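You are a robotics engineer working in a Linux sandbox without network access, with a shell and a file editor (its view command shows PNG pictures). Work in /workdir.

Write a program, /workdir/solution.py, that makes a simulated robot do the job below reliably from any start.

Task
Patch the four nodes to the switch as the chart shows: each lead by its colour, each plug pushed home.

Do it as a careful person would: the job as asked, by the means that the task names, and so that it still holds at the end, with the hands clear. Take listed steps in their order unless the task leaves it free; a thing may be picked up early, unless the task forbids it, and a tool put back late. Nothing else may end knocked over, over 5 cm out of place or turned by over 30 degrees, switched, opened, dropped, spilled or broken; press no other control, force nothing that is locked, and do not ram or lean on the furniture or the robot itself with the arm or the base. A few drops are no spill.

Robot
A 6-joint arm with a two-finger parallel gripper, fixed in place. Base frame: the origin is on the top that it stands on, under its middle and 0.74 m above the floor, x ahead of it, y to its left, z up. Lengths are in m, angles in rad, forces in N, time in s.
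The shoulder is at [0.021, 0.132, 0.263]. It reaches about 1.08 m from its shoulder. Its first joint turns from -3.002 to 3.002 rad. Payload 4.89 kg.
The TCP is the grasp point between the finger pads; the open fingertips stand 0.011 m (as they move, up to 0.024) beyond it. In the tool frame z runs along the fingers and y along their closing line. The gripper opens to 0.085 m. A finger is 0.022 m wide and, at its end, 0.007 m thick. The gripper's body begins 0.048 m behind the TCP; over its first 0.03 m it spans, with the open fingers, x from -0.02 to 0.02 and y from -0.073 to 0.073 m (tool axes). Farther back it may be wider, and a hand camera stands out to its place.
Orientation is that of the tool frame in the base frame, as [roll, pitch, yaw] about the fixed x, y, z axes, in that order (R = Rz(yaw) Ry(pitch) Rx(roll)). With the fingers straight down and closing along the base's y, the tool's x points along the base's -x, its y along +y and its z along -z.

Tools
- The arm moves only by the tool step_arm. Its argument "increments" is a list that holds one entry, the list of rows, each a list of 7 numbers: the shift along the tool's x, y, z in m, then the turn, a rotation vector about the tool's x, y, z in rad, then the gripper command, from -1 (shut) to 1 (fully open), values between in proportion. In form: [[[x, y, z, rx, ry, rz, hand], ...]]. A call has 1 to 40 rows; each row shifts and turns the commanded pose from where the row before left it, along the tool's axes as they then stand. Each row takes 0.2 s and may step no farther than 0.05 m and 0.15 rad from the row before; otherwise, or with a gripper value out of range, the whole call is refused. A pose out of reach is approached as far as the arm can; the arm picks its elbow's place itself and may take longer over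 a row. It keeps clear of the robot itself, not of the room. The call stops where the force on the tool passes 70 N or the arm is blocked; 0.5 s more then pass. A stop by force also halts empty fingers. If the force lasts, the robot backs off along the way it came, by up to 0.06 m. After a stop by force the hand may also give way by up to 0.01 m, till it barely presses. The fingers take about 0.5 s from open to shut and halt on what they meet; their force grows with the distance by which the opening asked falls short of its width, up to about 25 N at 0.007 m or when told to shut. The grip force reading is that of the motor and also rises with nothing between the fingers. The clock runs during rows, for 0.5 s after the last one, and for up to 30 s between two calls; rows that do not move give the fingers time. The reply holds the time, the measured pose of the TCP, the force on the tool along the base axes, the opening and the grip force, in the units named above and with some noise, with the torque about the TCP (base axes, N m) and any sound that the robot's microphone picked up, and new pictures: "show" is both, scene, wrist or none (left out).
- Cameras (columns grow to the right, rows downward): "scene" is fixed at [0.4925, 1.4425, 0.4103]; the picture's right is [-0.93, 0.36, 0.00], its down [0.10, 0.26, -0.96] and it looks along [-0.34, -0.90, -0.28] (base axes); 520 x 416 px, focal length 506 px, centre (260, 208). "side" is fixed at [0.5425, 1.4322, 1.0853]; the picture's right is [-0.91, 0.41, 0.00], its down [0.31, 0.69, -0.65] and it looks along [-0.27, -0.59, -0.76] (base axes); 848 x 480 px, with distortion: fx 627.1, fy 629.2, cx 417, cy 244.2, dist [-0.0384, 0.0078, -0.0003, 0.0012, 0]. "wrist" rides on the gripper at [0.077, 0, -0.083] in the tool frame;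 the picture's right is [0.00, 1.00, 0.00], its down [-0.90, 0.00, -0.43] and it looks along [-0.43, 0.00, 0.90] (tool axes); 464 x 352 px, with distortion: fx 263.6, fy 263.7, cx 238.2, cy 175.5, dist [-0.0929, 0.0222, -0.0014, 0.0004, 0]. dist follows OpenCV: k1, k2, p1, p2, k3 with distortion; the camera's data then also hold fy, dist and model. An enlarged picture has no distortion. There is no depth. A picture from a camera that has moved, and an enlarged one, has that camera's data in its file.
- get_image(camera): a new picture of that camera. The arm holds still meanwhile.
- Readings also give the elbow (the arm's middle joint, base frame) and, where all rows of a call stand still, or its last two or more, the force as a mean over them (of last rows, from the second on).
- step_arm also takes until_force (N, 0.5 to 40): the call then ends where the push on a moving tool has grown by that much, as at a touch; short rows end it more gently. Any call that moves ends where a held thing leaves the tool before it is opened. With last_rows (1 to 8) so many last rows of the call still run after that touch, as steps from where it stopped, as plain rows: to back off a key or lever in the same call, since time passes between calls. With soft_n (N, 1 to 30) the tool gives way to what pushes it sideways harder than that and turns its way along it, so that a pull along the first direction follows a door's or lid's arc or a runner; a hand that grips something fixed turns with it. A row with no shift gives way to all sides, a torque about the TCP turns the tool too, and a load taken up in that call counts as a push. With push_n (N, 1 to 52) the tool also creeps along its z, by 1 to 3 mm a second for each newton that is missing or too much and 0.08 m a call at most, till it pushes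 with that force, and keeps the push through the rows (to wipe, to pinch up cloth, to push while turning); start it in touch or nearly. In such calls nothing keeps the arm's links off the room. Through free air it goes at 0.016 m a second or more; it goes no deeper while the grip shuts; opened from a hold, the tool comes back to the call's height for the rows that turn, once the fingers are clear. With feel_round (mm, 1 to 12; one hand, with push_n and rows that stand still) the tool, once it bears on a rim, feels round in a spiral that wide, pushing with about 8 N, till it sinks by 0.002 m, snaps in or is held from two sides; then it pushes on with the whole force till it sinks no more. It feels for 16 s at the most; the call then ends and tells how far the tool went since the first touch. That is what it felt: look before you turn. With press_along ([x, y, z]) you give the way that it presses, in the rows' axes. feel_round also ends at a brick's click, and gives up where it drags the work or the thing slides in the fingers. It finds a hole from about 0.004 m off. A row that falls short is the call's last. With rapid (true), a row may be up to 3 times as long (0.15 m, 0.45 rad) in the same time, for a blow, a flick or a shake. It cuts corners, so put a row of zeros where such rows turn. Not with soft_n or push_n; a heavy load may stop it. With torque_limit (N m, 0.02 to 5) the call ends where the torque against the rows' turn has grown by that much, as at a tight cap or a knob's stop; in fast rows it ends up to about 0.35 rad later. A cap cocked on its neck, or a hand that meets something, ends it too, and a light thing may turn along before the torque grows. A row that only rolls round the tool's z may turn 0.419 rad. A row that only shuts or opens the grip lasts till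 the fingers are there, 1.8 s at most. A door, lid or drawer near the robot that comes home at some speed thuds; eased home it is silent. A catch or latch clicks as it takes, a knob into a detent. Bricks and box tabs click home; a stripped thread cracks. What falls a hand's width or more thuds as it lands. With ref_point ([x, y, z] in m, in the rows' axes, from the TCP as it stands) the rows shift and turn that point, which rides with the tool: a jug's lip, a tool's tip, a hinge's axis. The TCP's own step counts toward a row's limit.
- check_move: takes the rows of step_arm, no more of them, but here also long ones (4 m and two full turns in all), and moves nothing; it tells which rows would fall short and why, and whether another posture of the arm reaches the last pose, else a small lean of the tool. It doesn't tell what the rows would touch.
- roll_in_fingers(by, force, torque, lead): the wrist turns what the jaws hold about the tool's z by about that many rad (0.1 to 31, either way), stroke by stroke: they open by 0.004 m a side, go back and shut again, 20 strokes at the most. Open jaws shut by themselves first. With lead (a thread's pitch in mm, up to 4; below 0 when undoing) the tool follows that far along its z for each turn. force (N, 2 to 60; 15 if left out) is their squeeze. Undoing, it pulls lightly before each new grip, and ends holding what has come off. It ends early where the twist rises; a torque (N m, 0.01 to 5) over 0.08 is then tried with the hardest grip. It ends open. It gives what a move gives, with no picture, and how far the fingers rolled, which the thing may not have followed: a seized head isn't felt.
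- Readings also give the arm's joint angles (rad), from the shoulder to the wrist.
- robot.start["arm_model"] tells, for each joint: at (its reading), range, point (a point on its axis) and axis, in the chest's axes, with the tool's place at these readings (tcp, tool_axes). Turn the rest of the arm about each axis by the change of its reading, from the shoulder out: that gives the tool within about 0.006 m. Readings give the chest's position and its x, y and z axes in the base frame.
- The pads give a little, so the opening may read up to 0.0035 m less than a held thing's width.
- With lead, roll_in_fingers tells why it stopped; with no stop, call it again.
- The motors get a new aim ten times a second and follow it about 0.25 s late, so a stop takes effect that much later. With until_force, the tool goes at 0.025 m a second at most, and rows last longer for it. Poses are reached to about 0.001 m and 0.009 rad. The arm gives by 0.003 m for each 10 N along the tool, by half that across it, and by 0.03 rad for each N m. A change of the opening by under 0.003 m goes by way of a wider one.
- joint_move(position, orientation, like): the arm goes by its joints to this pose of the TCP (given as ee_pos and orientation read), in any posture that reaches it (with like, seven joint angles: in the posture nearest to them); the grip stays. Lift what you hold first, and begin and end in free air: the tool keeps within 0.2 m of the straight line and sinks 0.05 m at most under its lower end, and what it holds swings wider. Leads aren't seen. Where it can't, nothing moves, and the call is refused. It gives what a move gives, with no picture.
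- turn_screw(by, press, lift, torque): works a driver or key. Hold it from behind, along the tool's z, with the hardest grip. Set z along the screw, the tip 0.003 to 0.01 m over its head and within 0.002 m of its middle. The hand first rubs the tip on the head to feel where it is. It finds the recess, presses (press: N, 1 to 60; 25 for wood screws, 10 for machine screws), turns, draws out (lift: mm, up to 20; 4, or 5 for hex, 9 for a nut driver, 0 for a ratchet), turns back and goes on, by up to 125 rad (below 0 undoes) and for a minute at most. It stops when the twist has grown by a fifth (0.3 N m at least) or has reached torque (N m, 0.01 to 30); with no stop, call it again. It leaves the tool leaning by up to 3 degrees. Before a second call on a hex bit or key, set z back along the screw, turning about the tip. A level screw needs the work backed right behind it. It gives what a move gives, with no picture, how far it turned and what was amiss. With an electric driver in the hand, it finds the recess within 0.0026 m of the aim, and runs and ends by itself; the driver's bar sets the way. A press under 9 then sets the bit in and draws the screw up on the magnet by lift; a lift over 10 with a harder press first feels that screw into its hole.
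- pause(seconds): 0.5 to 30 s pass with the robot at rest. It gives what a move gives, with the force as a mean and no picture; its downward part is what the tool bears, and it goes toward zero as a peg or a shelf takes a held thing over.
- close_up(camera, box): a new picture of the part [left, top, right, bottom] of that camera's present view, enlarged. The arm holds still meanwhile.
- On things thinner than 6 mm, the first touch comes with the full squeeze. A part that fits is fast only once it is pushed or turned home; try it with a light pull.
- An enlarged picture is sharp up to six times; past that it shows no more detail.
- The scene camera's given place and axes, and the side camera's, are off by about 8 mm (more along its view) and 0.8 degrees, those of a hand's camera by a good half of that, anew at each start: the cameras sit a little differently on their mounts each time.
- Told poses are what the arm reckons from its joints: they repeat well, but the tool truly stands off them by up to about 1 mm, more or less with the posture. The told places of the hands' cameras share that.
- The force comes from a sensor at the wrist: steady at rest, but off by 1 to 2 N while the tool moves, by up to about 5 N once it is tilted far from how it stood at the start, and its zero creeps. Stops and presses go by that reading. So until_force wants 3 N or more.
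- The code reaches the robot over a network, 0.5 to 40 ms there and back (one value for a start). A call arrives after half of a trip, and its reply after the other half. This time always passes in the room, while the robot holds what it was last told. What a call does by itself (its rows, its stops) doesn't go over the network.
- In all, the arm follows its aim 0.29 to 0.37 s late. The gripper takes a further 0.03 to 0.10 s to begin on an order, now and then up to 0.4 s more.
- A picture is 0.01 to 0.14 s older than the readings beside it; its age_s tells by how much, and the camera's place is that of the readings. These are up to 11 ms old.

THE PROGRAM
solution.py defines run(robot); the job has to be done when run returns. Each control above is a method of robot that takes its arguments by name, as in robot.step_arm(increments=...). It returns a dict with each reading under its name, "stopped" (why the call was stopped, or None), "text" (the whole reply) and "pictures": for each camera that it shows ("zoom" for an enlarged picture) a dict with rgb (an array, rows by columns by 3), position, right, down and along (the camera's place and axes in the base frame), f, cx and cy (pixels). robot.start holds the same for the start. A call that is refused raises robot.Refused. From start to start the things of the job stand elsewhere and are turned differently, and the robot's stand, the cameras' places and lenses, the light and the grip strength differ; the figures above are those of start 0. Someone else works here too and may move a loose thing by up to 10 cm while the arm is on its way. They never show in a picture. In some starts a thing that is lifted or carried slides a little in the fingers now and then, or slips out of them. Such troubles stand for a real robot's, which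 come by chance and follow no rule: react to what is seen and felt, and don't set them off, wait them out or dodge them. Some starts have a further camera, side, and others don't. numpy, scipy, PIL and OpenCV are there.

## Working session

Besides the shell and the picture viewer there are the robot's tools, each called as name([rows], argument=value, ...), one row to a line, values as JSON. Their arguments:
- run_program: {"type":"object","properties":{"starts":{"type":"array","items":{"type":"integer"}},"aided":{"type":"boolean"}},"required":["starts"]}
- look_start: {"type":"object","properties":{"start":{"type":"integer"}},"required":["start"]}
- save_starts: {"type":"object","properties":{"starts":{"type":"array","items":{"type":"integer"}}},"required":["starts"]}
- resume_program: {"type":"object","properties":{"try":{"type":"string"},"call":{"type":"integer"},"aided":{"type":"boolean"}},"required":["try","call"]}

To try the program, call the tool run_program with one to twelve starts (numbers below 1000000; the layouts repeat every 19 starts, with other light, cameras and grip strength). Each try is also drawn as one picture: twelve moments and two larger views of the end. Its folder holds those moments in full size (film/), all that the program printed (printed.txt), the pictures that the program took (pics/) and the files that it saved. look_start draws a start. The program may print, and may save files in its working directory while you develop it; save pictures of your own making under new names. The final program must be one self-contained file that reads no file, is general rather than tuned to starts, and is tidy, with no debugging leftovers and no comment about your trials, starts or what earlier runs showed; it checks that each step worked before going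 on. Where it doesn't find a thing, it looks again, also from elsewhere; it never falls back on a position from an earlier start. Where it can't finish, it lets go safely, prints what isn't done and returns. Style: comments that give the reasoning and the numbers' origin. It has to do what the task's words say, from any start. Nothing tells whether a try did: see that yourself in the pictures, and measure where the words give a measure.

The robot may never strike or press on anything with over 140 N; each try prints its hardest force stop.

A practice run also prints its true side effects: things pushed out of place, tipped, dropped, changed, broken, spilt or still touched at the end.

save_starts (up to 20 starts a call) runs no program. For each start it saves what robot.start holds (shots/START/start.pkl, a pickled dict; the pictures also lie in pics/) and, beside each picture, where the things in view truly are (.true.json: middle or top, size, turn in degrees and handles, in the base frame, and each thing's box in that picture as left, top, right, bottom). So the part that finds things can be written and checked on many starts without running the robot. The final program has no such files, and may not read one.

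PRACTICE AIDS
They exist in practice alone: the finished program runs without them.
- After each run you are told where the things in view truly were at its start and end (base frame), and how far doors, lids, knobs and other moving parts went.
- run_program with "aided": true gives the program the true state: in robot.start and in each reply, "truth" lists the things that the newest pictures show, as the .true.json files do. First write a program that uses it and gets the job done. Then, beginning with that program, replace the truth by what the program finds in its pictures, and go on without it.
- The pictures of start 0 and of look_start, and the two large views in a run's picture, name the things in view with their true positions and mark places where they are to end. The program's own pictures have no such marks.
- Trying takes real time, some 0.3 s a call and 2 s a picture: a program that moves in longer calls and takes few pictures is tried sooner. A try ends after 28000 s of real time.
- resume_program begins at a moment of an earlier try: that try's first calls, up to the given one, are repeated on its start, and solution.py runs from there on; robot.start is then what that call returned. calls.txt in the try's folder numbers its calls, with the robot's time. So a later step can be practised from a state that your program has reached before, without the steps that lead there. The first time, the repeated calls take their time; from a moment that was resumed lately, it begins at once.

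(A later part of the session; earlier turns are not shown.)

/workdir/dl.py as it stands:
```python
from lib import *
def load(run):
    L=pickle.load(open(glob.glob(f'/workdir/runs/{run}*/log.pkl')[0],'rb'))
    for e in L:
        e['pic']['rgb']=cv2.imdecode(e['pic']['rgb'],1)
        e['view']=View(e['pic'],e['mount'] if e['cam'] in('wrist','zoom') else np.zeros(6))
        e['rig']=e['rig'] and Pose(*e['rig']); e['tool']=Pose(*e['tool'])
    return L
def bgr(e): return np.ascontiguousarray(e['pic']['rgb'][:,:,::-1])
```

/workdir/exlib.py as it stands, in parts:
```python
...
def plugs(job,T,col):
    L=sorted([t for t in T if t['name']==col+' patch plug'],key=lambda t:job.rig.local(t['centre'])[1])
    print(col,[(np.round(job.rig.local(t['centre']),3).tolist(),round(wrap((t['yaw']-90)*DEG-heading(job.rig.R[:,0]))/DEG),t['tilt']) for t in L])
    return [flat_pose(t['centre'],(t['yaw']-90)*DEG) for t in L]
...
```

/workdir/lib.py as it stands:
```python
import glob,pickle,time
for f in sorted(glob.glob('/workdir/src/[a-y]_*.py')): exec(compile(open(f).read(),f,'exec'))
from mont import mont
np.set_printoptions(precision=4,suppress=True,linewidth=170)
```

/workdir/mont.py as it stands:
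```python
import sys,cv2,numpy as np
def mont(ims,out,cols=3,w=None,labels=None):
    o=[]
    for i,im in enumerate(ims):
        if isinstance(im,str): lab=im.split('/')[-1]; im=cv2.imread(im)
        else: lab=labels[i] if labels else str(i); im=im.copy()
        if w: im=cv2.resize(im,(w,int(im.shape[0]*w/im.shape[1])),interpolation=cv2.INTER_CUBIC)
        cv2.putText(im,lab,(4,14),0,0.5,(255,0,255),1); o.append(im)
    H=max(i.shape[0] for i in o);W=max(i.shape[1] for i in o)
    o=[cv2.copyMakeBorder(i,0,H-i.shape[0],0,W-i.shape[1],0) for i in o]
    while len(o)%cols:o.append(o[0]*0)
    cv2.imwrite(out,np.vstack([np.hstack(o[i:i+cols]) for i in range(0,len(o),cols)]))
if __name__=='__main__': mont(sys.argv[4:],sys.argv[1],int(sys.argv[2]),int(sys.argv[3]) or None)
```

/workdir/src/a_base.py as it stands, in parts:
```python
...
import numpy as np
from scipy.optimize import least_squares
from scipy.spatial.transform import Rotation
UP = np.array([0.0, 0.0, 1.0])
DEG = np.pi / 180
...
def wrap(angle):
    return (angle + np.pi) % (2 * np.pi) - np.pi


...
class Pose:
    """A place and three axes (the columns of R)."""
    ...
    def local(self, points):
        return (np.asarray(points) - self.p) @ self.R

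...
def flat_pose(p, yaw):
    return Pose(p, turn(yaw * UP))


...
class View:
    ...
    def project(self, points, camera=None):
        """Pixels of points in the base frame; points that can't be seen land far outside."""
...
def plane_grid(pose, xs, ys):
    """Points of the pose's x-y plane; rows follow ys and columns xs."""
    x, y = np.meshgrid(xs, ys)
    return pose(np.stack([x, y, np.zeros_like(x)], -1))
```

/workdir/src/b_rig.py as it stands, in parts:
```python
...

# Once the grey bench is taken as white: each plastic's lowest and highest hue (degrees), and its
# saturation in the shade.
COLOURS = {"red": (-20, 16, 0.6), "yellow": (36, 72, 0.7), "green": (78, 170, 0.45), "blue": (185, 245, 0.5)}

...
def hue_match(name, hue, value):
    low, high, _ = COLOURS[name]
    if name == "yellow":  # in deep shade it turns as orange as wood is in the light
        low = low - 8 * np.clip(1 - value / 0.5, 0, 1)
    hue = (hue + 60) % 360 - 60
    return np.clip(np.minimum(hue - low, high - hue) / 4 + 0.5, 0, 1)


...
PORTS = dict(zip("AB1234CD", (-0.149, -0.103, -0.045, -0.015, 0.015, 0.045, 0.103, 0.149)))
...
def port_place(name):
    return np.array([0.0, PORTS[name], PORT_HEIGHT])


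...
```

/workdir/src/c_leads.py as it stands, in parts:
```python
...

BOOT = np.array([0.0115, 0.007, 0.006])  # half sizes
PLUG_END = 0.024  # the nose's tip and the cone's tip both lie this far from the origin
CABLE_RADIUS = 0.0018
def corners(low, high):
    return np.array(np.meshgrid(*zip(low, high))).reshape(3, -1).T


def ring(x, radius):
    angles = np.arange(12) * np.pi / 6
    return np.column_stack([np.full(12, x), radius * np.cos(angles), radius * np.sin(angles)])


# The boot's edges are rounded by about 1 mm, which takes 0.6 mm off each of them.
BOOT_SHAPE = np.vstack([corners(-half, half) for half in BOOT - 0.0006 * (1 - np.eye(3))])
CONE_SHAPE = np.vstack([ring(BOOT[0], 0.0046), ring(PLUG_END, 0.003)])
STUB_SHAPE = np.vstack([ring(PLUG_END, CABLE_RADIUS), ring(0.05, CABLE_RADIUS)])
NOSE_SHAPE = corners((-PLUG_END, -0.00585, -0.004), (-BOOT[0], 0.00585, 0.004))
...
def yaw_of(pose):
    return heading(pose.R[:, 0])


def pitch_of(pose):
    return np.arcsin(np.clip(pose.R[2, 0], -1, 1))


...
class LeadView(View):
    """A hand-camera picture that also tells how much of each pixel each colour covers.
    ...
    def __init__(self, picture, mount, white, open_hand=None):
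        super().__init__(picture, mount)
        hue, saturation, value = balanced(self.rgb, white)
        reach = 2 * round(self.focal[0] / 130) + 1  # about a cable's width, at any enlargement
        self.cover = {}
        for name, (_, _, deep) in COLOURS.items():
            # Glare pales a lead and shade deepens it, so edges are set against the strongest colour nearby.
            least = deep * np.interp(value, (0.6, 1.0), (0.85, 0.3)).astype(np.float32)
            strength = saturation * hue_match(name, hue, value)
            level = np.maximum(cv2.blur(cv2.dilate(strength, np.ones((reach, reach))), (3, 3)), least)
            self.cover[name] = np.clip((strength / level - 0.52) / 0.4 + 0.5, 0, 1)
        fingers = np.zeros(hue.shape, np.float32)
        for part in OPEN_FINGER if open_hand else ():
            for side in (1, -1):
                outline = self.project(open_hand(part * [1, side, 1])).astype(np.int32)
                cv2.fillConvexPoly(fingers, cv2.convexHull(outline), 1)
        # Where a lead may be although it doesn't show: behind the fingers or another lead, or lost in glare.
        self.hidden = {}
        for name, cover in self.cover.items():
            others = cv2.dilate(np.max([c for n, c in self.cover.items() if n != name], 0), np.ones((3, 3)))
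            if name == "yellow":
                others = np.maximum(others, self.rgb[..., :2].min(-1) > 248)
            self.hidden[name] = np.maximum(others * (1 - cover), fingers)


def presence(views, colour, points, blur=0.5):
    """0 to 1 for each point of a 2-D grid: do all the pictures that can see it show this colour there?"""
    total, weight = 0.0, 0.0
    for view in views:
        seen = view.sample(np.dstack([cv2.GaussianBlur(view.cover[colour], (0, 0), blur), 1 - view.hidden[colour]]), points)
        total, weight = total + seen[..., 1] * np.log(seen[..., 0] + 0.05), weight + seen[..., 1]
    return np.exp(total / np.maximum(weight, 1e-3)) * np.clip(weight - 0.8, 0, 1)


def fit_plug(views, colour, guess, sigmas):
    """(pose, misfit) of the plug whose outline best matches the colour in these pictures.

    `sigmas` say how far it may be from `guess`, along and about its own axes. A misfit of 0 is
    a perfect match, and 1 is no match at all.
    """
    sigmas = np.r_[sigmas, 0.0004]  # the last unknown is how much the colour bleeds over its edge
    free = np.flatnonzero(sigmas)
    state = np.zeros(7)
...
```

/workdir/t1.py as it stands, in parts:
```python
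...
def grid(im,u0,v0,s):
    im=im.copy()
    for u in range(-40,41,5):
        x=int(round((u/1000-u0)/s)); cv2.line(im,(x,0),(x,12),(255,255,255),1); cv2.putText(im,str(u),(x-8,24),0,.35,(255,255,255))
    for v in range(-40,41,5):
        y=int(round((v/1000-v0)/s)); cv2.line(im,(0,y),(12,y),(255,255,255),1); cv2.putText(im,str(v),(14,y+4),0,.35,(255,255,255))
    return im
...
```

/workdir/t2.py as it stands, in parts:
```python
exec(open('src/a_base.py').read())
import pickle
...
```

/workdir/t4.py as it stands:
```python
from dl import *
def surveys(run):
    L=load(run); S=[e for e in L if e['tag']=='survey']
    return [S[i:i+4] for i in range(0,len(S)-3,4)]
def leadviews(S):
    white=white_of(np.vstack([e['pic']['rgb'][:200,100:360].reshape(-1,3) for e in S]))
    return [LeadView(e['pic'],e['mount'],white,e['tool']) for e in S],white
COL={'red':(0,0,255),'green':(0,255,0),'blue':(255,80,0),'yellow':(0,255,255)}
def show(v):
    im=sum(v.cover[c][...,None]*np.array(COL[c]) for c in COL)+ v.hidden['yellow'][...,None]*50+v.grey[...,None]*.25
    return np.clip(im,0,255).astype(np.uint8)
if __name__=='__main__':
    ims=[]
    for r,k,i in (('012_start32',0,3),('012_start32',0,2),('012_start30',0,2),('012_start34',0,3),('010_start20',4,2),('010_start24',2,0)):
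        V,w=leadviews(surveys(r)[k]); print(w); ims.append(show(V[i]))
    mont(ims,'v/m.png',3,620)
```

View /workdir/v/m.png

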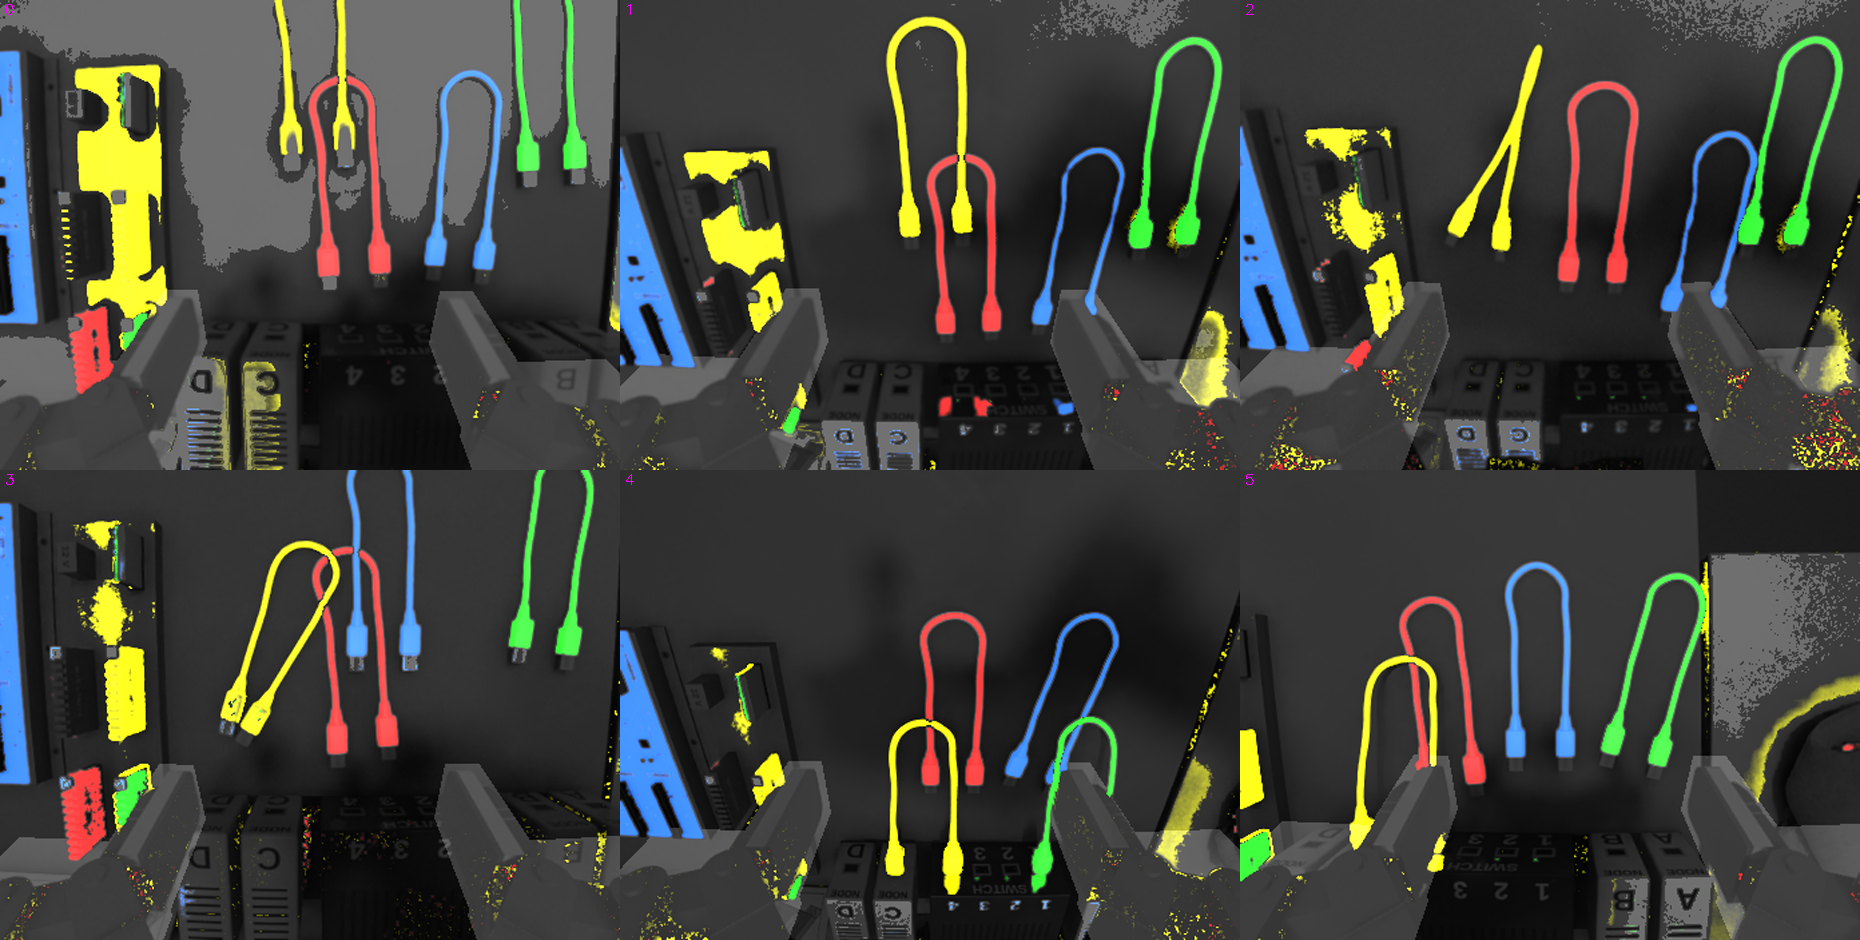

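```bash
cd /workdir && python3 - <<'EOF'
s=open('src/b_rig.py').read()
s=s.replace('''# Once the grey bench is taken as white: each plastic's lowest and highest hue (degrees), and its
# saturation in the shade.
COLOURS = {"red": (-20, 16, 0.6), "yellow": (36, 72, 0.7), "green": (78, 170, 0.45), "blue": (185, 245, 0.5)}''','''# Once the grey bench is taken as white: each plastic's lowest and highest hue (degrees), and the
# least saturation that it has in the shade and in glare.
COLOURS = {"red": (-20, 16, 0.5, 0.3), "yellow": (36, 72, 0.6, 0.2),
           "green": (78, 170, 0.38, 0.28), "blue": (185, 245, 0.42, 0.3)}''').replace("low, high, _ = COLOURS[name]","low, high = COLOURS[name][:2]")
open('src/b_rig.py','w').write(s)
s=open('src/c_leads.py').read()
s=s.replace('for name, (_, _, deep) in COLOURS.items():','for name, limits in COLOURS.items():').replace('deep * np.interp(value, (0.6, 1.0), (0.85, 0.3))','np.interp(value, (0.6, 1.0), limits[2:])')
a=s.index('def presence'); b=s.index('def fit_plug')
s=s[:a]+'''def presence(views, points):
    """For a 2-D grid of points and each colour, 0 to 1: do all the pictures that can see the point show it?"""
    total, weight = 0.0, 0.0
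    for view in views:
        cover = cv2.GaussianBlur(np.dstack(list(view.cover.values())), (0, 0), 0.7)
        sees = 1 - np.dstack(list(view.hidden.values()))
        pixels = view.project(points).astype(np.float32)
        total = total + cv2.remap(sees * np.log(cover + 0.03), pixels, None, cv2.INTER_LINEAR)
        weight = weight + cv2.remap(sees, pixels, None, cv2.INTER_LINEAR)
    agreed = np.exp(total / np.maximum(weight, 1e-3)) * np.clip(weight - 0.9, 0, 1)  # one picture gives no depth
    return dict(zip(COLOURS, np.moveaxis(agreed, -1, 0)))


def plug_pattern(yaw, cell):
    """A filter that gives 1 on a plug seen from above, and about 0 on bare bench, cables and big things."""
    steps = np.arange(-0.036, 0.0361, cell)
    x, y, _ = np.moveaxis(flat_pose((0, 0, 0), yaw).local(plane_grid(Pose(), steps, steps)), -1, 0)
    y = np.abs(y)
    parts = ((0.35, (abs(x) < 0.010) & (y < 0.003)), (0.35, (abs(x) < 0.010) & (y > 0.003) & (y < 0.006)),
             (0.3, (x > 0.012) & (x < 0.033) & (y < 0.0018)),
             (-0.6, (abs(x) < 0.011) & (y > 0.0095) & (y < 0.014)), (-0.5, (x > 0.016) & (x < 0.03) & (abs(y - 0.008) < 0.002)),
             (-0.5, (abs(x + 0.019) < 0.004) & (y < 0.006)))
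    return sum(share * part / part.sum() for share, part in parts).astype(np.float32)


'''+s[b:]+'''

class Scene:
    """Where the leads are, from several pictures of the bench in front of the rig.

    seated: {port: colour}; plugs: {colour: [poses of its loose plugs]}; cables: {colour: points on its middle line}.
    """
    CELL = 0.002  # finer than a cable is thick, so that no cable falls between the grid's points

    def __init__(self, views, rig, depth=0.32, half_width=0.23):
        self.views, self.rig = views, rig
        xs, ys = np.arange(0.001, depth, self.CELL), np.arange(-half_width, half_width, self.CELL)
        layer = plane_grid(rig, xs, ys).astype(np.float32)
        self.grid = np.stack([layer + np.float32(z * UP) for z in np.arange(0.002, 0.075, self.CELL)])
        slices = [presence(views, block.reshape(-1, len(xs), 3)) for block in np.array_split(self.grid, 4)]
        filled = {c: np.vstack([s[c] for s in slices]).reshape(self.grid.shape[:3]) for c in COLOURS}
        boots = rig(np.array([[port_place(port) + (x, 0, 0) for x in np.linspace(0.008, 0.028, 6)] for port in PORTS]))
        self.seated = {port: colour for colour, found in presence(views, boots).items()
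                       for port, values in zip(PORTS, found) if values.mean() > 0.6}
        self.cables = {colour: self.middle_line(volume) for colour, volume in filled.items()}
        self.plugs = {colour: self.loose_plugs(colour, volume) for colour, volume in filled.items()}

    def middle_line(self, volume):
        """Pictures from above smear a cable upward and downward, so only the middle of each smear is kept."""
        soft = gaussian_filter1d(volume, 1.5, axis=0, mode="nearest")
        return self.grid[(soft >= maximum_filter1d(soft, 5, axis=0)) & (volume > 0.6)]

    def loose_plugs(self, colour, volume):
        taken = [self.rig(port_place(port) + (BOOT[0], 0, 0)) for port, c in self.seated.items() if c == colour]
        levels = [z for z in range(2, 30, 2) if volume[z].max() > 0.5]
        if len(taken) >= 2 or not levels:
            return []
        yaws = np.arange(0, 360, 12) * DEG
        scores = np.array([[cv2.filter2D(volume[z], -1, pattern, borderType=cv2.BORDER_CONSTANT) for z in levels]
                           for pattern in (plug_pattern(yaw, self.CELL) for yaw in yaws)])
        best, places = scores.max(0), self.grid[levels]
        for place in taken:
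            best[np.linalg.norm(places - place, axis=-1) < 0.018] = 0
        found = []
        for _ in range(5):
            at = np.unravel_index(best.argmax(), best.shape)
            if best[at] < 0.35 or sum(misfit < 0.1 for misfit, _ in found) + len(taken) >= 2:
                break
            guess = flat_pose(places[at], yaw_of(self.rig) + yaws[scores[(slice(None), *at)].argmax()])
            pose, misfit = fit_plug(self.views, colour, guess, (0.005, 0.005, 0.005, 0, 0.15, 0.3))
            if misfit < 0.3 and all(np.linalg.norm(pose.p - other.p) > 0.01 for _, other in found):
                found.append((misfit, pose))
            best[np.linalg.norm((places - places[at]) * [1, 1, 0.4], axis=-1) < 0.011] = 0
            self.log.append((colour, best[at], misfit))
        return [pose for _, pose in sorted(found, key=lambda f: f[0])[:2 - len(taken)]]
    log = []
'''
open('src/c_leads.py','w').write(s)
s=open('src/a_base.py').read()
s=s.replace('from scipy.optimize','from scipy.ndimage import gaussian_filter1d, maximum_filter1d\nfrom scipy.optimize')
open('src/a_base.py','w').write(s)
EOF
cat > t6.py <<'EOF'
from t4 import *
import os,sys
def truths(S):
    T={}
    for e in S:
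        for t in e['truth'] or []:
            if 'plug' in t['name']: T[(t['name'],)+tuple(np.round(t['centre'],2))]=t
    return list(T.values())
def check(S,name):
    V,w=leadviews(S); t0=time.time(); Scene.log=[]; sc=Scene(V,S[0]['rig']); dt=time.time()-t0
    T=truths(S); out=[]
    for c,P in sc.plugs.items():
        for p in P:
            t=min([t for t in T if t['name'].startswith(c)],key=lambda t:np.linalg.norm(t['centre']-p.p))
            out.append('%s%s y%.0f p%.0f'%(c[0],np.round(p.R.T@(p.p-t['centre'])*1000,1).tolist(),wrap(yaw_of(p)-(t['yaw']-90)*DEG)/DEG,pitch_of(p)/DEG))
    print(name,'%.1fs'%dt,{k:v[0] for k,v in sc.seated.items()},len(out)+len(sc.seated),' '.join(out).replace(', ',' ')); print('    ',' '.join('%s%.2f'%(c[0],m) for c,_,m in Scene.log))
    return sc
def top(sc):
    im=np.zeros((480,690,3),np.uint8)
    f=lambda P:np.stack([345-sc.rig.local(P)[...,1]*1500,479-sc.rig.local(P)[...,0]*1500],-1).astype(int)
    for c,P in sc.cables.items():
        for p,q in sorted(zip(P,f(P)),key=lambda a:a[0][2]): cv2.circle(im,tuple(map(int,q)),1,tuple(float(x)*min(1,.35+p[2]/.05) for x in COL[c]),-1)
    for c,P in sc.plugs.items():
        for p in P:
            for sh in (BOOT_SHAPE,NOSE_SHAPE): cv2.polylines(im,[cv2.convexHull(f(p(sh)).astype(np.int32))],True,(255,255,255))
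    return im
if __name__=='__main__':
    ims=[]
    for run in sys.argv[1:]:
        r,k=run.split(':'); ims.append(top(check(surveys(r)[int(k)],run)))
    mont(ims,'v/m.png',3,620,sys.argv[1:])
EOF
python3 t6.py 012_start32:0 012_start30:0 012_start34:0 012_start38:0 010_start20:1 010_start20:3 010_start24:3 010_start21:3 012_start31:0
```

```text
012_start32:0 6.1s {} 8 r[1.5 1.2 0.4] y0 p-1 r[2.0 1.2 0.3] y0 p-3 y[-124.2 97.6 -1.3] y-16 p-16 y[38.4 -138.3 12.9] y-174 p-0 g[1.1 0.2 0.6] y-0 p-3 g[1.5 0.3 0.2] y-0 p-2 b[1.7 0.6 0.5] y0 p0 b[2.1 0.8 0.7] y0 p0
     r0.10 r0.11 r0.51 r0.49 r0.11 y0.20 y0.28 y0.32 y0.15 y0.08 g0.11 g0.12 g0.53 g0.54 g0.12 b0.13 b0.11 b0.53 b0.52 b0.11Traceback (most recent call last):
  File "/workdir/t6.py", line 30, in <module>
    r,k=run.split(':'); ims.append(top(check(surveys(r)[int(k)],run)))
                                   ~~~^^^^^^^^^^^^^^^^^^^^^^^^^^^^^^^
  File "/workdir/t6.py", line 22, in top
    for p,q in sorted(zip(P,f(P)),key=lambda a:a[0][2]): cv2.circle(im,tuple(map(int,q)),1,tuple(float(x)*min(1,.35+p[2]/.05) for x in COL[c]),-1)
                                                         ~~~~~~~~~~^^^^^^^^^^^^^^^^^^^^^^^^^^^^^^^^^^^^^^^^^^^^^^^^^^^^^^^^^^^^^^^^^^^^^^^^^^^^^^^
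cv2.error: OpenCV(4.12.0) :-1: error: (-5:Bad argument) in function 'circle'
> Overload resolution failed:
>  - Scalar value for argument 'color' is not numeric
>  - Scalar value for argument 'color' is not numeric
```

View /workdir/v/m.png

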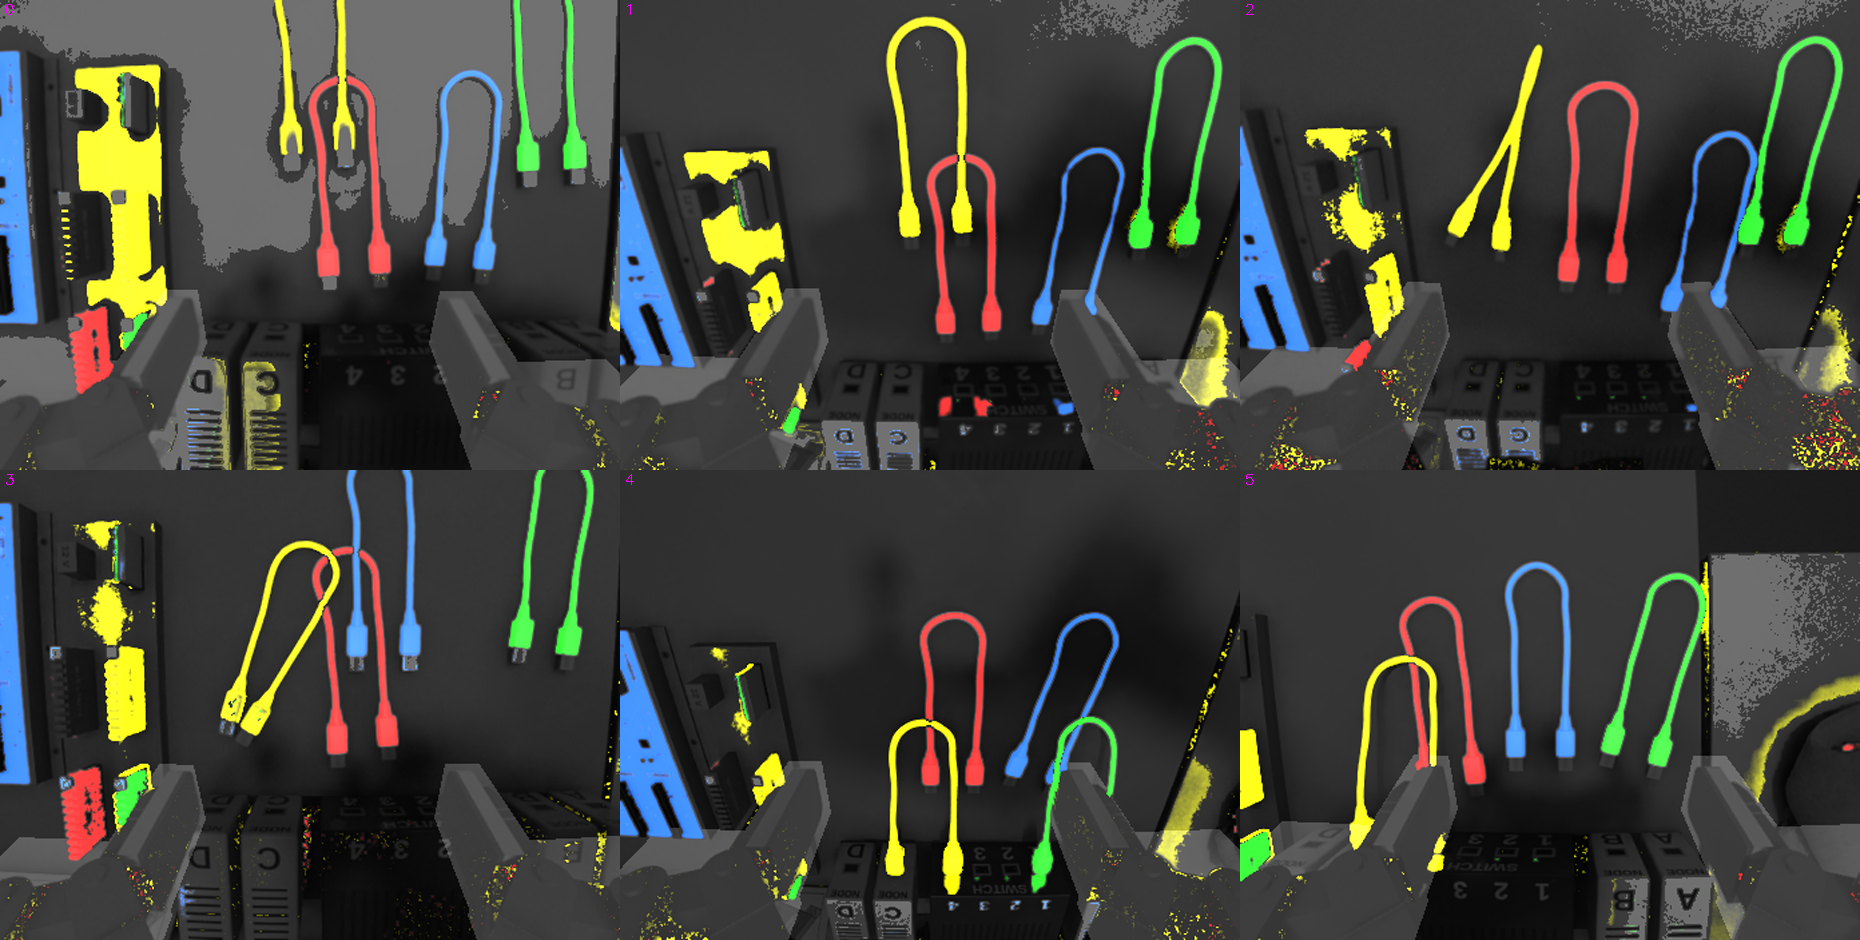

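```bash
cd /workdir && sed -i 's/tuple(float(x)\*min(1,.35+p\[2\]\/.05) for x in COL\[c\])/tuple(float(x*min(1,.35+p[2]\/.05)) for x in COL[c])/' t6.py && cat > t7.py <<'EOF'
from t6 import *
ims=[]
for run,idx in (('010_start20',(16,18)),('010_start20',(36,38)),('010_start24',(26,28))):
    L=load(run); V,w=leadviews([e for e in L if e['tag']=='survey'][:4]); col='green' if idx[0]>30 else 'yellow'
    for i in idx:
        e=L[i]; v=LeadView(e['pic'],e['mount'],w); mid=v.size/2
        t=min([t for t in e['truth'] if t['name']==col+' patch plug'],key=lambda t:np.linalg.norm(v.project(np.array(t['centre']))-mid))
        g=flat_pose(t['centre'],(t['yaw']-90)*DEG)
        p,m=fit_plug([v],col,g,(.003,.003,0,0,0,.1)); print(run,i,e['tag'],g.local(p.p)*1000,m)
        im=cv2.resize(np.clip(bgr(e)**.7*6,0,255).astype(np.uint8),None,fx=2,fy=2)
        for sh in (BOOT_SHAPE,CONE_SHAPE,NOSE_SHAPE): cv2.polylines(im,[cv2.convexHull(((v.project(p(sh))*2+.5)*16).astype(np.int32))],True,(255,0,255),1,cv2.LINE_AA,4)
        ims.append(im[100:660,300:640])
mont(ims,'v/m.png',6,310)
EOF
python3 t7.py
```

```text
010_start20 16 above [1.5409 0.5628 0.    ] 0.034788670540629445
010_start20 18 gripped [ 1.5683 -0.0041  0.    ] 0.2004126477047876
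010_start20 36 above [1.9255 0.5048 0.    ] 0.023045287262021163
010_start20 38 gripped [1.8072 0.1515 0.    ] 0.08871993101048023
010_start24 26 above [-0.2982  0.3117  0.    ] 0.03447560376800491
010_start24 28 gripped [-0.8677  0.2369  0.    ] 0.09972327189781918
```

View /workdir/v/m.png

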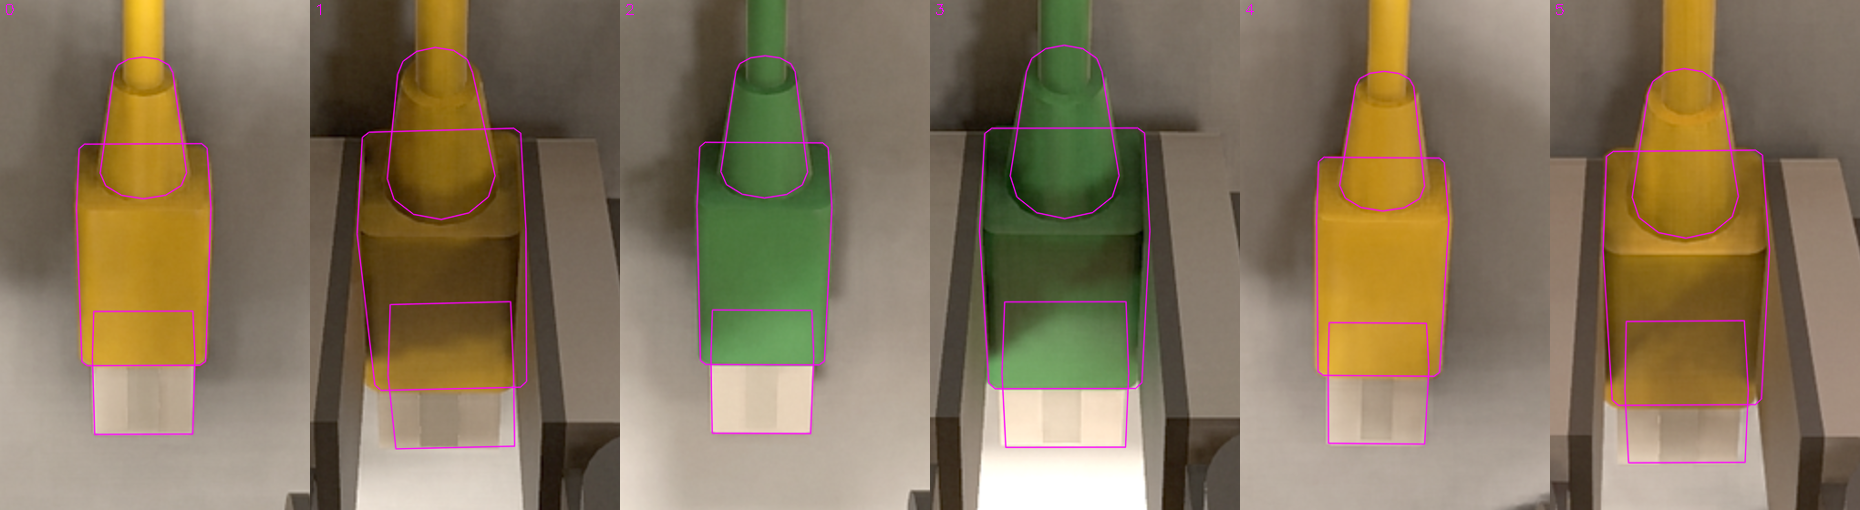

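```bash
cd /workdir && sed -i 's/low = low - 8 \* np.clip(1 - value \/ 0.5, 0, 1)/low = low - 14 * np.clip(1.3 - value \/ 0.4, 0, 1)/' src/b_rig.py && cat > t7.py <<'EOF'
from t6 import *
import lib
D=[]
for run in ('010_start20','010_start21','010_start24','011_start22'):
    L=load(run); V,w=leadviews([e for e in L if e['tag']=='survey'][:4])
    for i,e in enumerate(L):
        if e['tag']=='above' and e['cam']=='zoom':
            v=LeadView(e['pic'],e['mount'],w); mid=v.size/2
            T=[t for t in e['truth'] if 'plug' in t['name']]
            t=min(T,key=lambda t:np.linalg.norm(v.project(np.array(t['centre']))-mid)); col=t['name'].split()[0]
            g=flat_pose(t['centre'],(t['yaw']-90)*DEG); g.p[2]=e['rig'].p[2]+.006
            p,m=fit_plug([v],col,g,(.003,.003,0,0,0,.1))
            if m<.05: D.append((v,col,p))
print(len(D))
def setd(d):
    lib.BOOT[:]=d[:3]
    lib.BOOT_SHAPE=np.vstack([corners(-h,h) for h in lib.BOOT-d[3]*(1-np.eye(3))])
    lib.CONE_SHAPE=np.vstack([ring(d[0],d[4]),ring(d[5],d[6])]); lib.STUB_SHAPE=np.vstack([ring(d[5],d[7]),ring(.05,d[7])])
def cost(d):
    setd(d); return np.mean([fit_plug([v],c,p,(.003,.003,0,0,0,.1))[1] for v,c,p in D[::2]])
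d=np.array([.0112,.007,.006,.0006,.0046,.022,.003,.0018]); best=cost(d)
for it in range(2):
  for k in (0,5,1,3,4,6,7):
    h=.0003 if k in(0,5) else .00015
    c=[cost(d+np.eye(8)[k]*h*s) for s in(-1,1)]
    cur=c[0]+c[1]-2*best
    if cur>0: d[k]+=np.clip(.5*h*(c[0]-c[1])/cur,-2*h,2*h)
    else: d[k]+=h*np.sign(c[0]-c[1])
    best=cost(d)
  print(d*1000,best)
EOF
time python3 t7.py
```

```text
12
[11.2971  6.8323  6.      0.9     4.6836 22.6     3.0569  1.8649] 0.01665622959510647
[11.364   6.9004  6.      0.8499  4.7302 23.1465  3.0088  1.7208] 0.011940808204571824
real	0m12.308s
user	0m12.389s
sys	0m0.100s
```

```bash
cd /workdir && python3 - <<'EOF'
s=open('src/c_leads.py').read()
s=s.replace('BOOT = np.array([0.0115, 0.007, 0.006])','BOOT = np.array([0.0114, 0.00695, 0.006])')
s=s.replace("# The boot's edges are rounded by about 1 mm, which takes 0.6 mm off each of them.","# The boot's rounded edges are drawn as 0.8 mm bevels.").replace("0.0006 * (1 - np.eye(3))","0.0008 * (1 - np.eye(3))")
s=s.replace("ring(BOOT[0], 0.0046), ring(PLUG_END, 0.003)","ring(BOOT[0], 0.0047), ring(0.0232, 0.003)").replace("ring(PLUG_END, CABLE_RADIUS), ring(0.05","ring(0.02, CABLE_RADIUS), ring(0.05")
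s=s.replace("PLUG_END = 0.024  # the nose's tip and the cone's tip both lie this far from the origin","PLUG_END = 0.024  # the nose's tip, and nearly the cone's, lie this far from the origin")
a=s.index('class Scene')
s=s[:a]+'''class Scene:
    """Where the leads are, from several pictures of the bench in front of the rig.

    seated: {port: colour}; plugs: {colour: poses of its loose plugs}; cables: {colour: points on its middle line}.
    """
    CELL = 0.002  # finer than a cable is thick, so that no cable falls between the grid's points

    def __init__(self, views, rig, depth=0.32, half_width=0.23):
        self.views, self.rig = views, rig
        xs, ys = np.arange(0.001, depth, self.CELL), np.arange(-half_width, half_width, self.CELL)
        self.corner = np.array([xs[0], ys[0], self.CELL])
        layer = plane_grid(rig, xs, ys).astype(np.float32)
        self.grid = np.stack([layer + np.float32(z * UP) for z in np.arange(self.CELL, 0.075, self.CELL)])
        slices = [presence(views, block.reshape(-1, len(xs), 3)) for block in np.array_split(self.grid, 4)]
        filled = {c: np.vstack([s[c] for s in slices]).reshape(self.grid.shape[:3]) for c in COLOURS}
        # Pictures from above smear a cable upward and downward; blurring along z makes its true height stand out.
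        soft = {c: gaussian_filter1d(volume, 1.5, axis=0, mode="nearest") for c, volume in filled.items()}
        self.cables = {c: self.grid[(v >= maximum_filter1d(v, 5, axis=0)) & (filled[c] > 0.6)] for c, v in soft.items()}
        self.thin = {c: v - np.array([cv2.blur(level, (9, 9)) for level in v]) for c, v in soft.items()}
        boots = rig(np.array([[port_place(port) + (x, 0, 0) for x in np.linspace(0.008, 0.028, 6)] for port in PORTS]))
        self.seated = {port: colour for colour, found in presence(views, boots).items()
                       for port, values in zip(PORTS, found) if values.mean() > 0.6}
        self.plugs = {colour: self.loose_plugs(colour, volume) for colour, volume in filled.items()}

    def follow(self, colour, plug, length):
        """(points 4 mm apart along the plug's cable, how clearly each shows), by a beam search."""
        bends = np.array([(0, y, z) for y in np.linspace(-0.3, 0.3, 7) for z in (-0.15, 0, 0.15)])
        paths, ways = plug([[[PLUG_END, 0, 0]]]), plug.R[None, :, 0]
        marks, totals = np.zeros((1, 0)), np.zeros(1)
        for _ in range(round(length / 0.004)):
            sideways = np.cross(UP, ways)
            sideways /= np.linalg.norm(sideways, axis=1, keepdims=True) + 1e-9
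            tried = ways[:, None] + bends @ np.stack([ways, sideways, np.cross(ways, sideways)], 1)
            tried = (tried / np.linalg.norm(tried, axis=2, keepdims=True)).reshape(-1, 3)
            parents = np.repeat(np.arange(len(ways)), len(bends))
            ends = paths[parents, -1] + 0.004 * tried
            cells = (self.rig.local(ends) - self.corner) / self.CELL
            shown = map_coordinates(self.thin[colour], cells.T[::-1], order=1, mode="nearest") * (cells[:, 2] > -0.5)
            sums = totals[parents] + shown - np.tile((bends ** 2) @ (0, 0.6, 2.0), len(ways))
            order = np.argsort(-sums)
            keep = order[np.sort(np.unique(np.round(cells[order] * 1.5), axis=0, return_index=True)[1])[:40]]
            paths = np.concatenate([paths[parents[keep]], ends[keep, None]], 1)
            marks = np.column_stack([marks[parents[keep]], shown[keep]])
            ways, totals = tried[keep], sums[keep]
        return paths[0, 1:], marks[0]

    def loose_plugs(self, colour, volume):
        """Plug-like spots that the plug's outline fits and that a cable leaves from."""
        taken = [self.rig(port_place(port) + (BOOT[0], 0, 0)) for port, c in self.seated.items() if c == colour]
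        levels = [z for z in range(2, 30, 3) if volume[z].max() > 0.5]
        if len(taken) >= 2 or not levels:
            return []
        yaws = np.arange(0, 360, 12) * DEG
        scores = np.array([[cv2.filter2D(volume[z], -1, pattern, borderType=cv2.BORDER_CONSTANT) for z in levels]
                           for pattern in (plug_pattern(yaw, self.CELL) for yaw in yaws)])
        best, places = scores.max(0), self.grid[levels]
        for place in taken:
            best[np.linalg.norm(places - place, axis=-1) < 0.018] = 0
        found = []
        for _ in range(10):
            at = np.unravel_index(best.argmax(), best.shape)
            if best[at] < 0.3 or sum(doubt < 0.2 for doubt, _ in found) + len(taken) >= 2:
                break
            guess = flat_pose(places[at], yaw_of(self.rig) + yaws[scores[(slice(None), *at)].argmax()])
            b = best[at]
            best[np.linalg.norm((places - guess.p) * [1, 1, 0.4], axis=-1) < 0.011] = 0
            if self.follow(colour, guess, 0.06)[1].mean() < 0.1:
                continue
            pose, misfit = fit_plug(self.views, colour, guess, (0.005, 0.005, 0.005, 0, 0.15, 0.3))
            cable = np.mean(self.follow(colour, pose, 0.08)[1] > 0.2)
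            self.log.append((colour, b, misfit, cable))
            doubt = misfit + 0.3 * max(0, 0.8 - cable)
            if doubt < 0.4 and all(np.linalg.norm(pose.p - other.p) > 0.01 for _, other in found):
                found.append((doubt, pose))
        return [pose for _, pose in sorted(found, key=lambda f: f[0])[:2 - len(taken)]]
    log = []
'''
open('src/c_leads.py','w').write(s)
s=open('src/a_base.py').read()
s=s.replace('gaussian_filter1d, maximum_filter1d','gaussian_filter1d, map_coordinates, maximum_filter1d')
open('src/a_base.py','w').write(s)
s=open('t6.py').read()
s=s.replace("'%s%.2f'%(c[0],m) for c,_,m in Scene.log","'%s%.2f/%.2f/%.1f'%(c[0],b,m,k) for c,b,m,k in Scene.log")
s=s.replace("        for p in P:\n            for sh","        for p in P:\n            cv2.polylines(im,[f(sc.follow(c,p,.14)[0]).astype(np.int32)],False,(255,0,255))\n            for sh")
open('t6.py','w').write(s)
EOF
python3 t6.py 012_start32:0 012_start30:0 012_start34:0 012_start38:0 010_start20:1 010_start20:3 010_start24:3 010_start21:3 012_start31:0
```

```text
012_start32:0 4.6s {} 8 r[1.4 1.2 0.5] y0 p-1 r[2.0 1.2 0.4] y0 p-3 y[37.0 -138.1 12.8] y-173 p0 y[1.8 1.2 1.3] y-0 p-4 g[1.0 0.2 0.7] y-0 p-3 g[1.5 0.3 0.3] y-0 p-3 b[1.7 0.7 0.6] y0 p-0 b[2.0 0.8 0.8] y0 p-0
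     r0.91/0.09/1.0 r0.91/0.10/1.0 y0.85/0.19/1.0 y0.84/0.26/1.0 y0.72/0.29/0.7 y0.72/0.15/0.8 g0.87/0.10/1.0 g0.85/0.11/1.0 b0.92/0.12/1.0 b0.89/0.10/1.0
012_start30:0 4.1s {} 8 r[0.6 -0.4 1.9] y-0 p-2 r[1.2 -0.6 1.7] y-1 p-1 y[30.1 -75.1 13.9] y130 p-1 y[1.0 -0.4 1.7] y90 p2 g[0.7 -0.7 1.0] y-1 p-1 g[1.2 -1.2 1.1] y0 p-1 b[1.2 -0.9 1.7] y1 p2 b[0.5 -0.4 1.6] y0 p-1
     r0.94/0.06/1.0 r0.90/0.08/1.0 y0.80/0.18/1.0 y0.78/0.17/0.9 g0.95/0.06/1.0 g0.92/0.10/1.0 b0.90/0.11/1.0 b0.87/0.12/1.0
012_start34:0 4.0s {} 8 r[1.7 2.0 1.3] y-0 p-1 r[1.2 2.1 1.5] y-0 p-1 y[-97.3 -69.1 45.5] y-145 p18 y[-42.3 -76.1 18.0] y-154 p3 g[0.2 1.0 -0.6] y0 p-1 g[0.5 1.0 0.2] y0 p-2 b[1.6 2.5 1.3] y-1 p2 b[1.4 1.4 1.3] y0 p0
     r0.94/0.07/1.0 r0.91/0.07/1.0 y0.82/0.16/0.7 y0.73/0.18/0.8 g0.88/0.08/1.0 g0.84/0.07/1.0 b0.95/0.09/1.0 b0.93/0.10/1.0
012_start38:0 4.0s {} 8 r[1.0 1.3 2.1] y0 p-2 r[1.3 1.6 1.2] y-0 p-0 y[-2.1 146.7 16.1] y-17 p-7 y[-91.9 -127.8 8.2] y-176 p-8 g[1.7 0.3 0.8] y1 p0 g[1.9 0.6 1.3] y1 p-0 b[2.1 0.0 1.9] y1 p-2 b[2.3 0.2 1.4] y0 p-1
     r0.93/0.07/1.0 r0.93/0.08/1.0 y0.93/0.16/1.0 y0.92/0.07/0.9 g0.93/0.07/1.0 g0.89/0.07/1.0 b0.91/0.06/1.0 b0.89/0.07/1.0
010_start20:1 3.7s {'4': 'y'} 8 r[1.8 -0.0 0.1] y-0 p-1 r[2.5 0.1 1.0] y0 p1 y[1.6 0.1 -0.2] y-0 p-2 g[2.0 -0.1 0.8] y1 p1 g[1.9 0.0 1.2] y1 p-0 b[2.2 0.4 0.8] y1 p0 b[2.3 0.9 1.2] y1 p-0
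     r0.95/0.07/0.9 r0.92/0.08/1.0 y0.92/0.08/1.0 g0.92/0.10/1.0 g0.92/0.09/1.0 b0.94/0.09/1.0 b0.94/0.10/1.0
010_start20:3 3.0s {'4': 'y', 'C': 'y', 'B': 'g'} 8 r[1.9 -0.1 0.3] y0 p-1 r[2.2 0.0 1.0] y-0 p-1 g[2.9 0.7 1.6] y1 p5 b[2.3 0.5 1.2] y1 p0 b[2.8 0.8 1.9] y1 p-1
     r0.95/0.05/1.0 r0.93/0.06/1.0 g0.90/0.08/1.0 b0.96/0.09/1.0 b0.94/0.08/1.0
010_start24:3 3.0s {'4': 'y', 'C': 'y', 'B': 'g'} 8 r[-0.7 0.4 0.4] y1 p4 r[-0.4 0.9 0.9] y-1 p2 g[0.5 0.6 1.0] y-0 p4 b[0.8 0.7 2.6] y0 p-2 b[0.7 0.5 3.2] y1 p-3
     r0.89/0.06/0.9 r0.87/0.07/1.0 g0.80/0.12/1.0 b0.96/0.11/1.0 b0.94/0.06/1.0
010_start21:3 3.1s {'4': 'y', 'C': 'y', 'B': 'g'} 8 r[2.0 -0.7 1.1] y-0 p-2 r[2.2 -1.0 0.2] y1 p-3 g[1.6 -0.8 -0.1] y-2 p-14 b[2.3 -1.2 2.3] y1 p-4 b[2.3 -1.5 1.3] y1 p-2
     r0.92/0.06/1.0 r0.89/0.08/1.0 g0.78/0.11/1.0 b0.91/0.09/1.0 b0.90/0.09/1.0
012_start31:0 3.9s {} 8 r[-0.2 0.1 1.3] y-1 p-1 r[0.4 0.0 1.3] y-1 p-2 y[0.1 0.3 1.2] y-0 p-2 y[0.8 0.8 1.9] y0 p-4 g[-0.0 -0.5 0.8] y2 p0 g[0.2 0.2 0.6] y0 p1 b[0.4 -0.6 1.2] y1 p-1 b[0.7 0.1 1.6] y1 p1
     r0.92/0.08/1.0 r0.90/0.06/1.0 y0.88/0.17/1.0 y0.87/0.11/1.0 g0.89/0.09/1.0 g0.89/0.09/1.0 b0.94/0.11/1.0 b0.94/0.10/1.0
```

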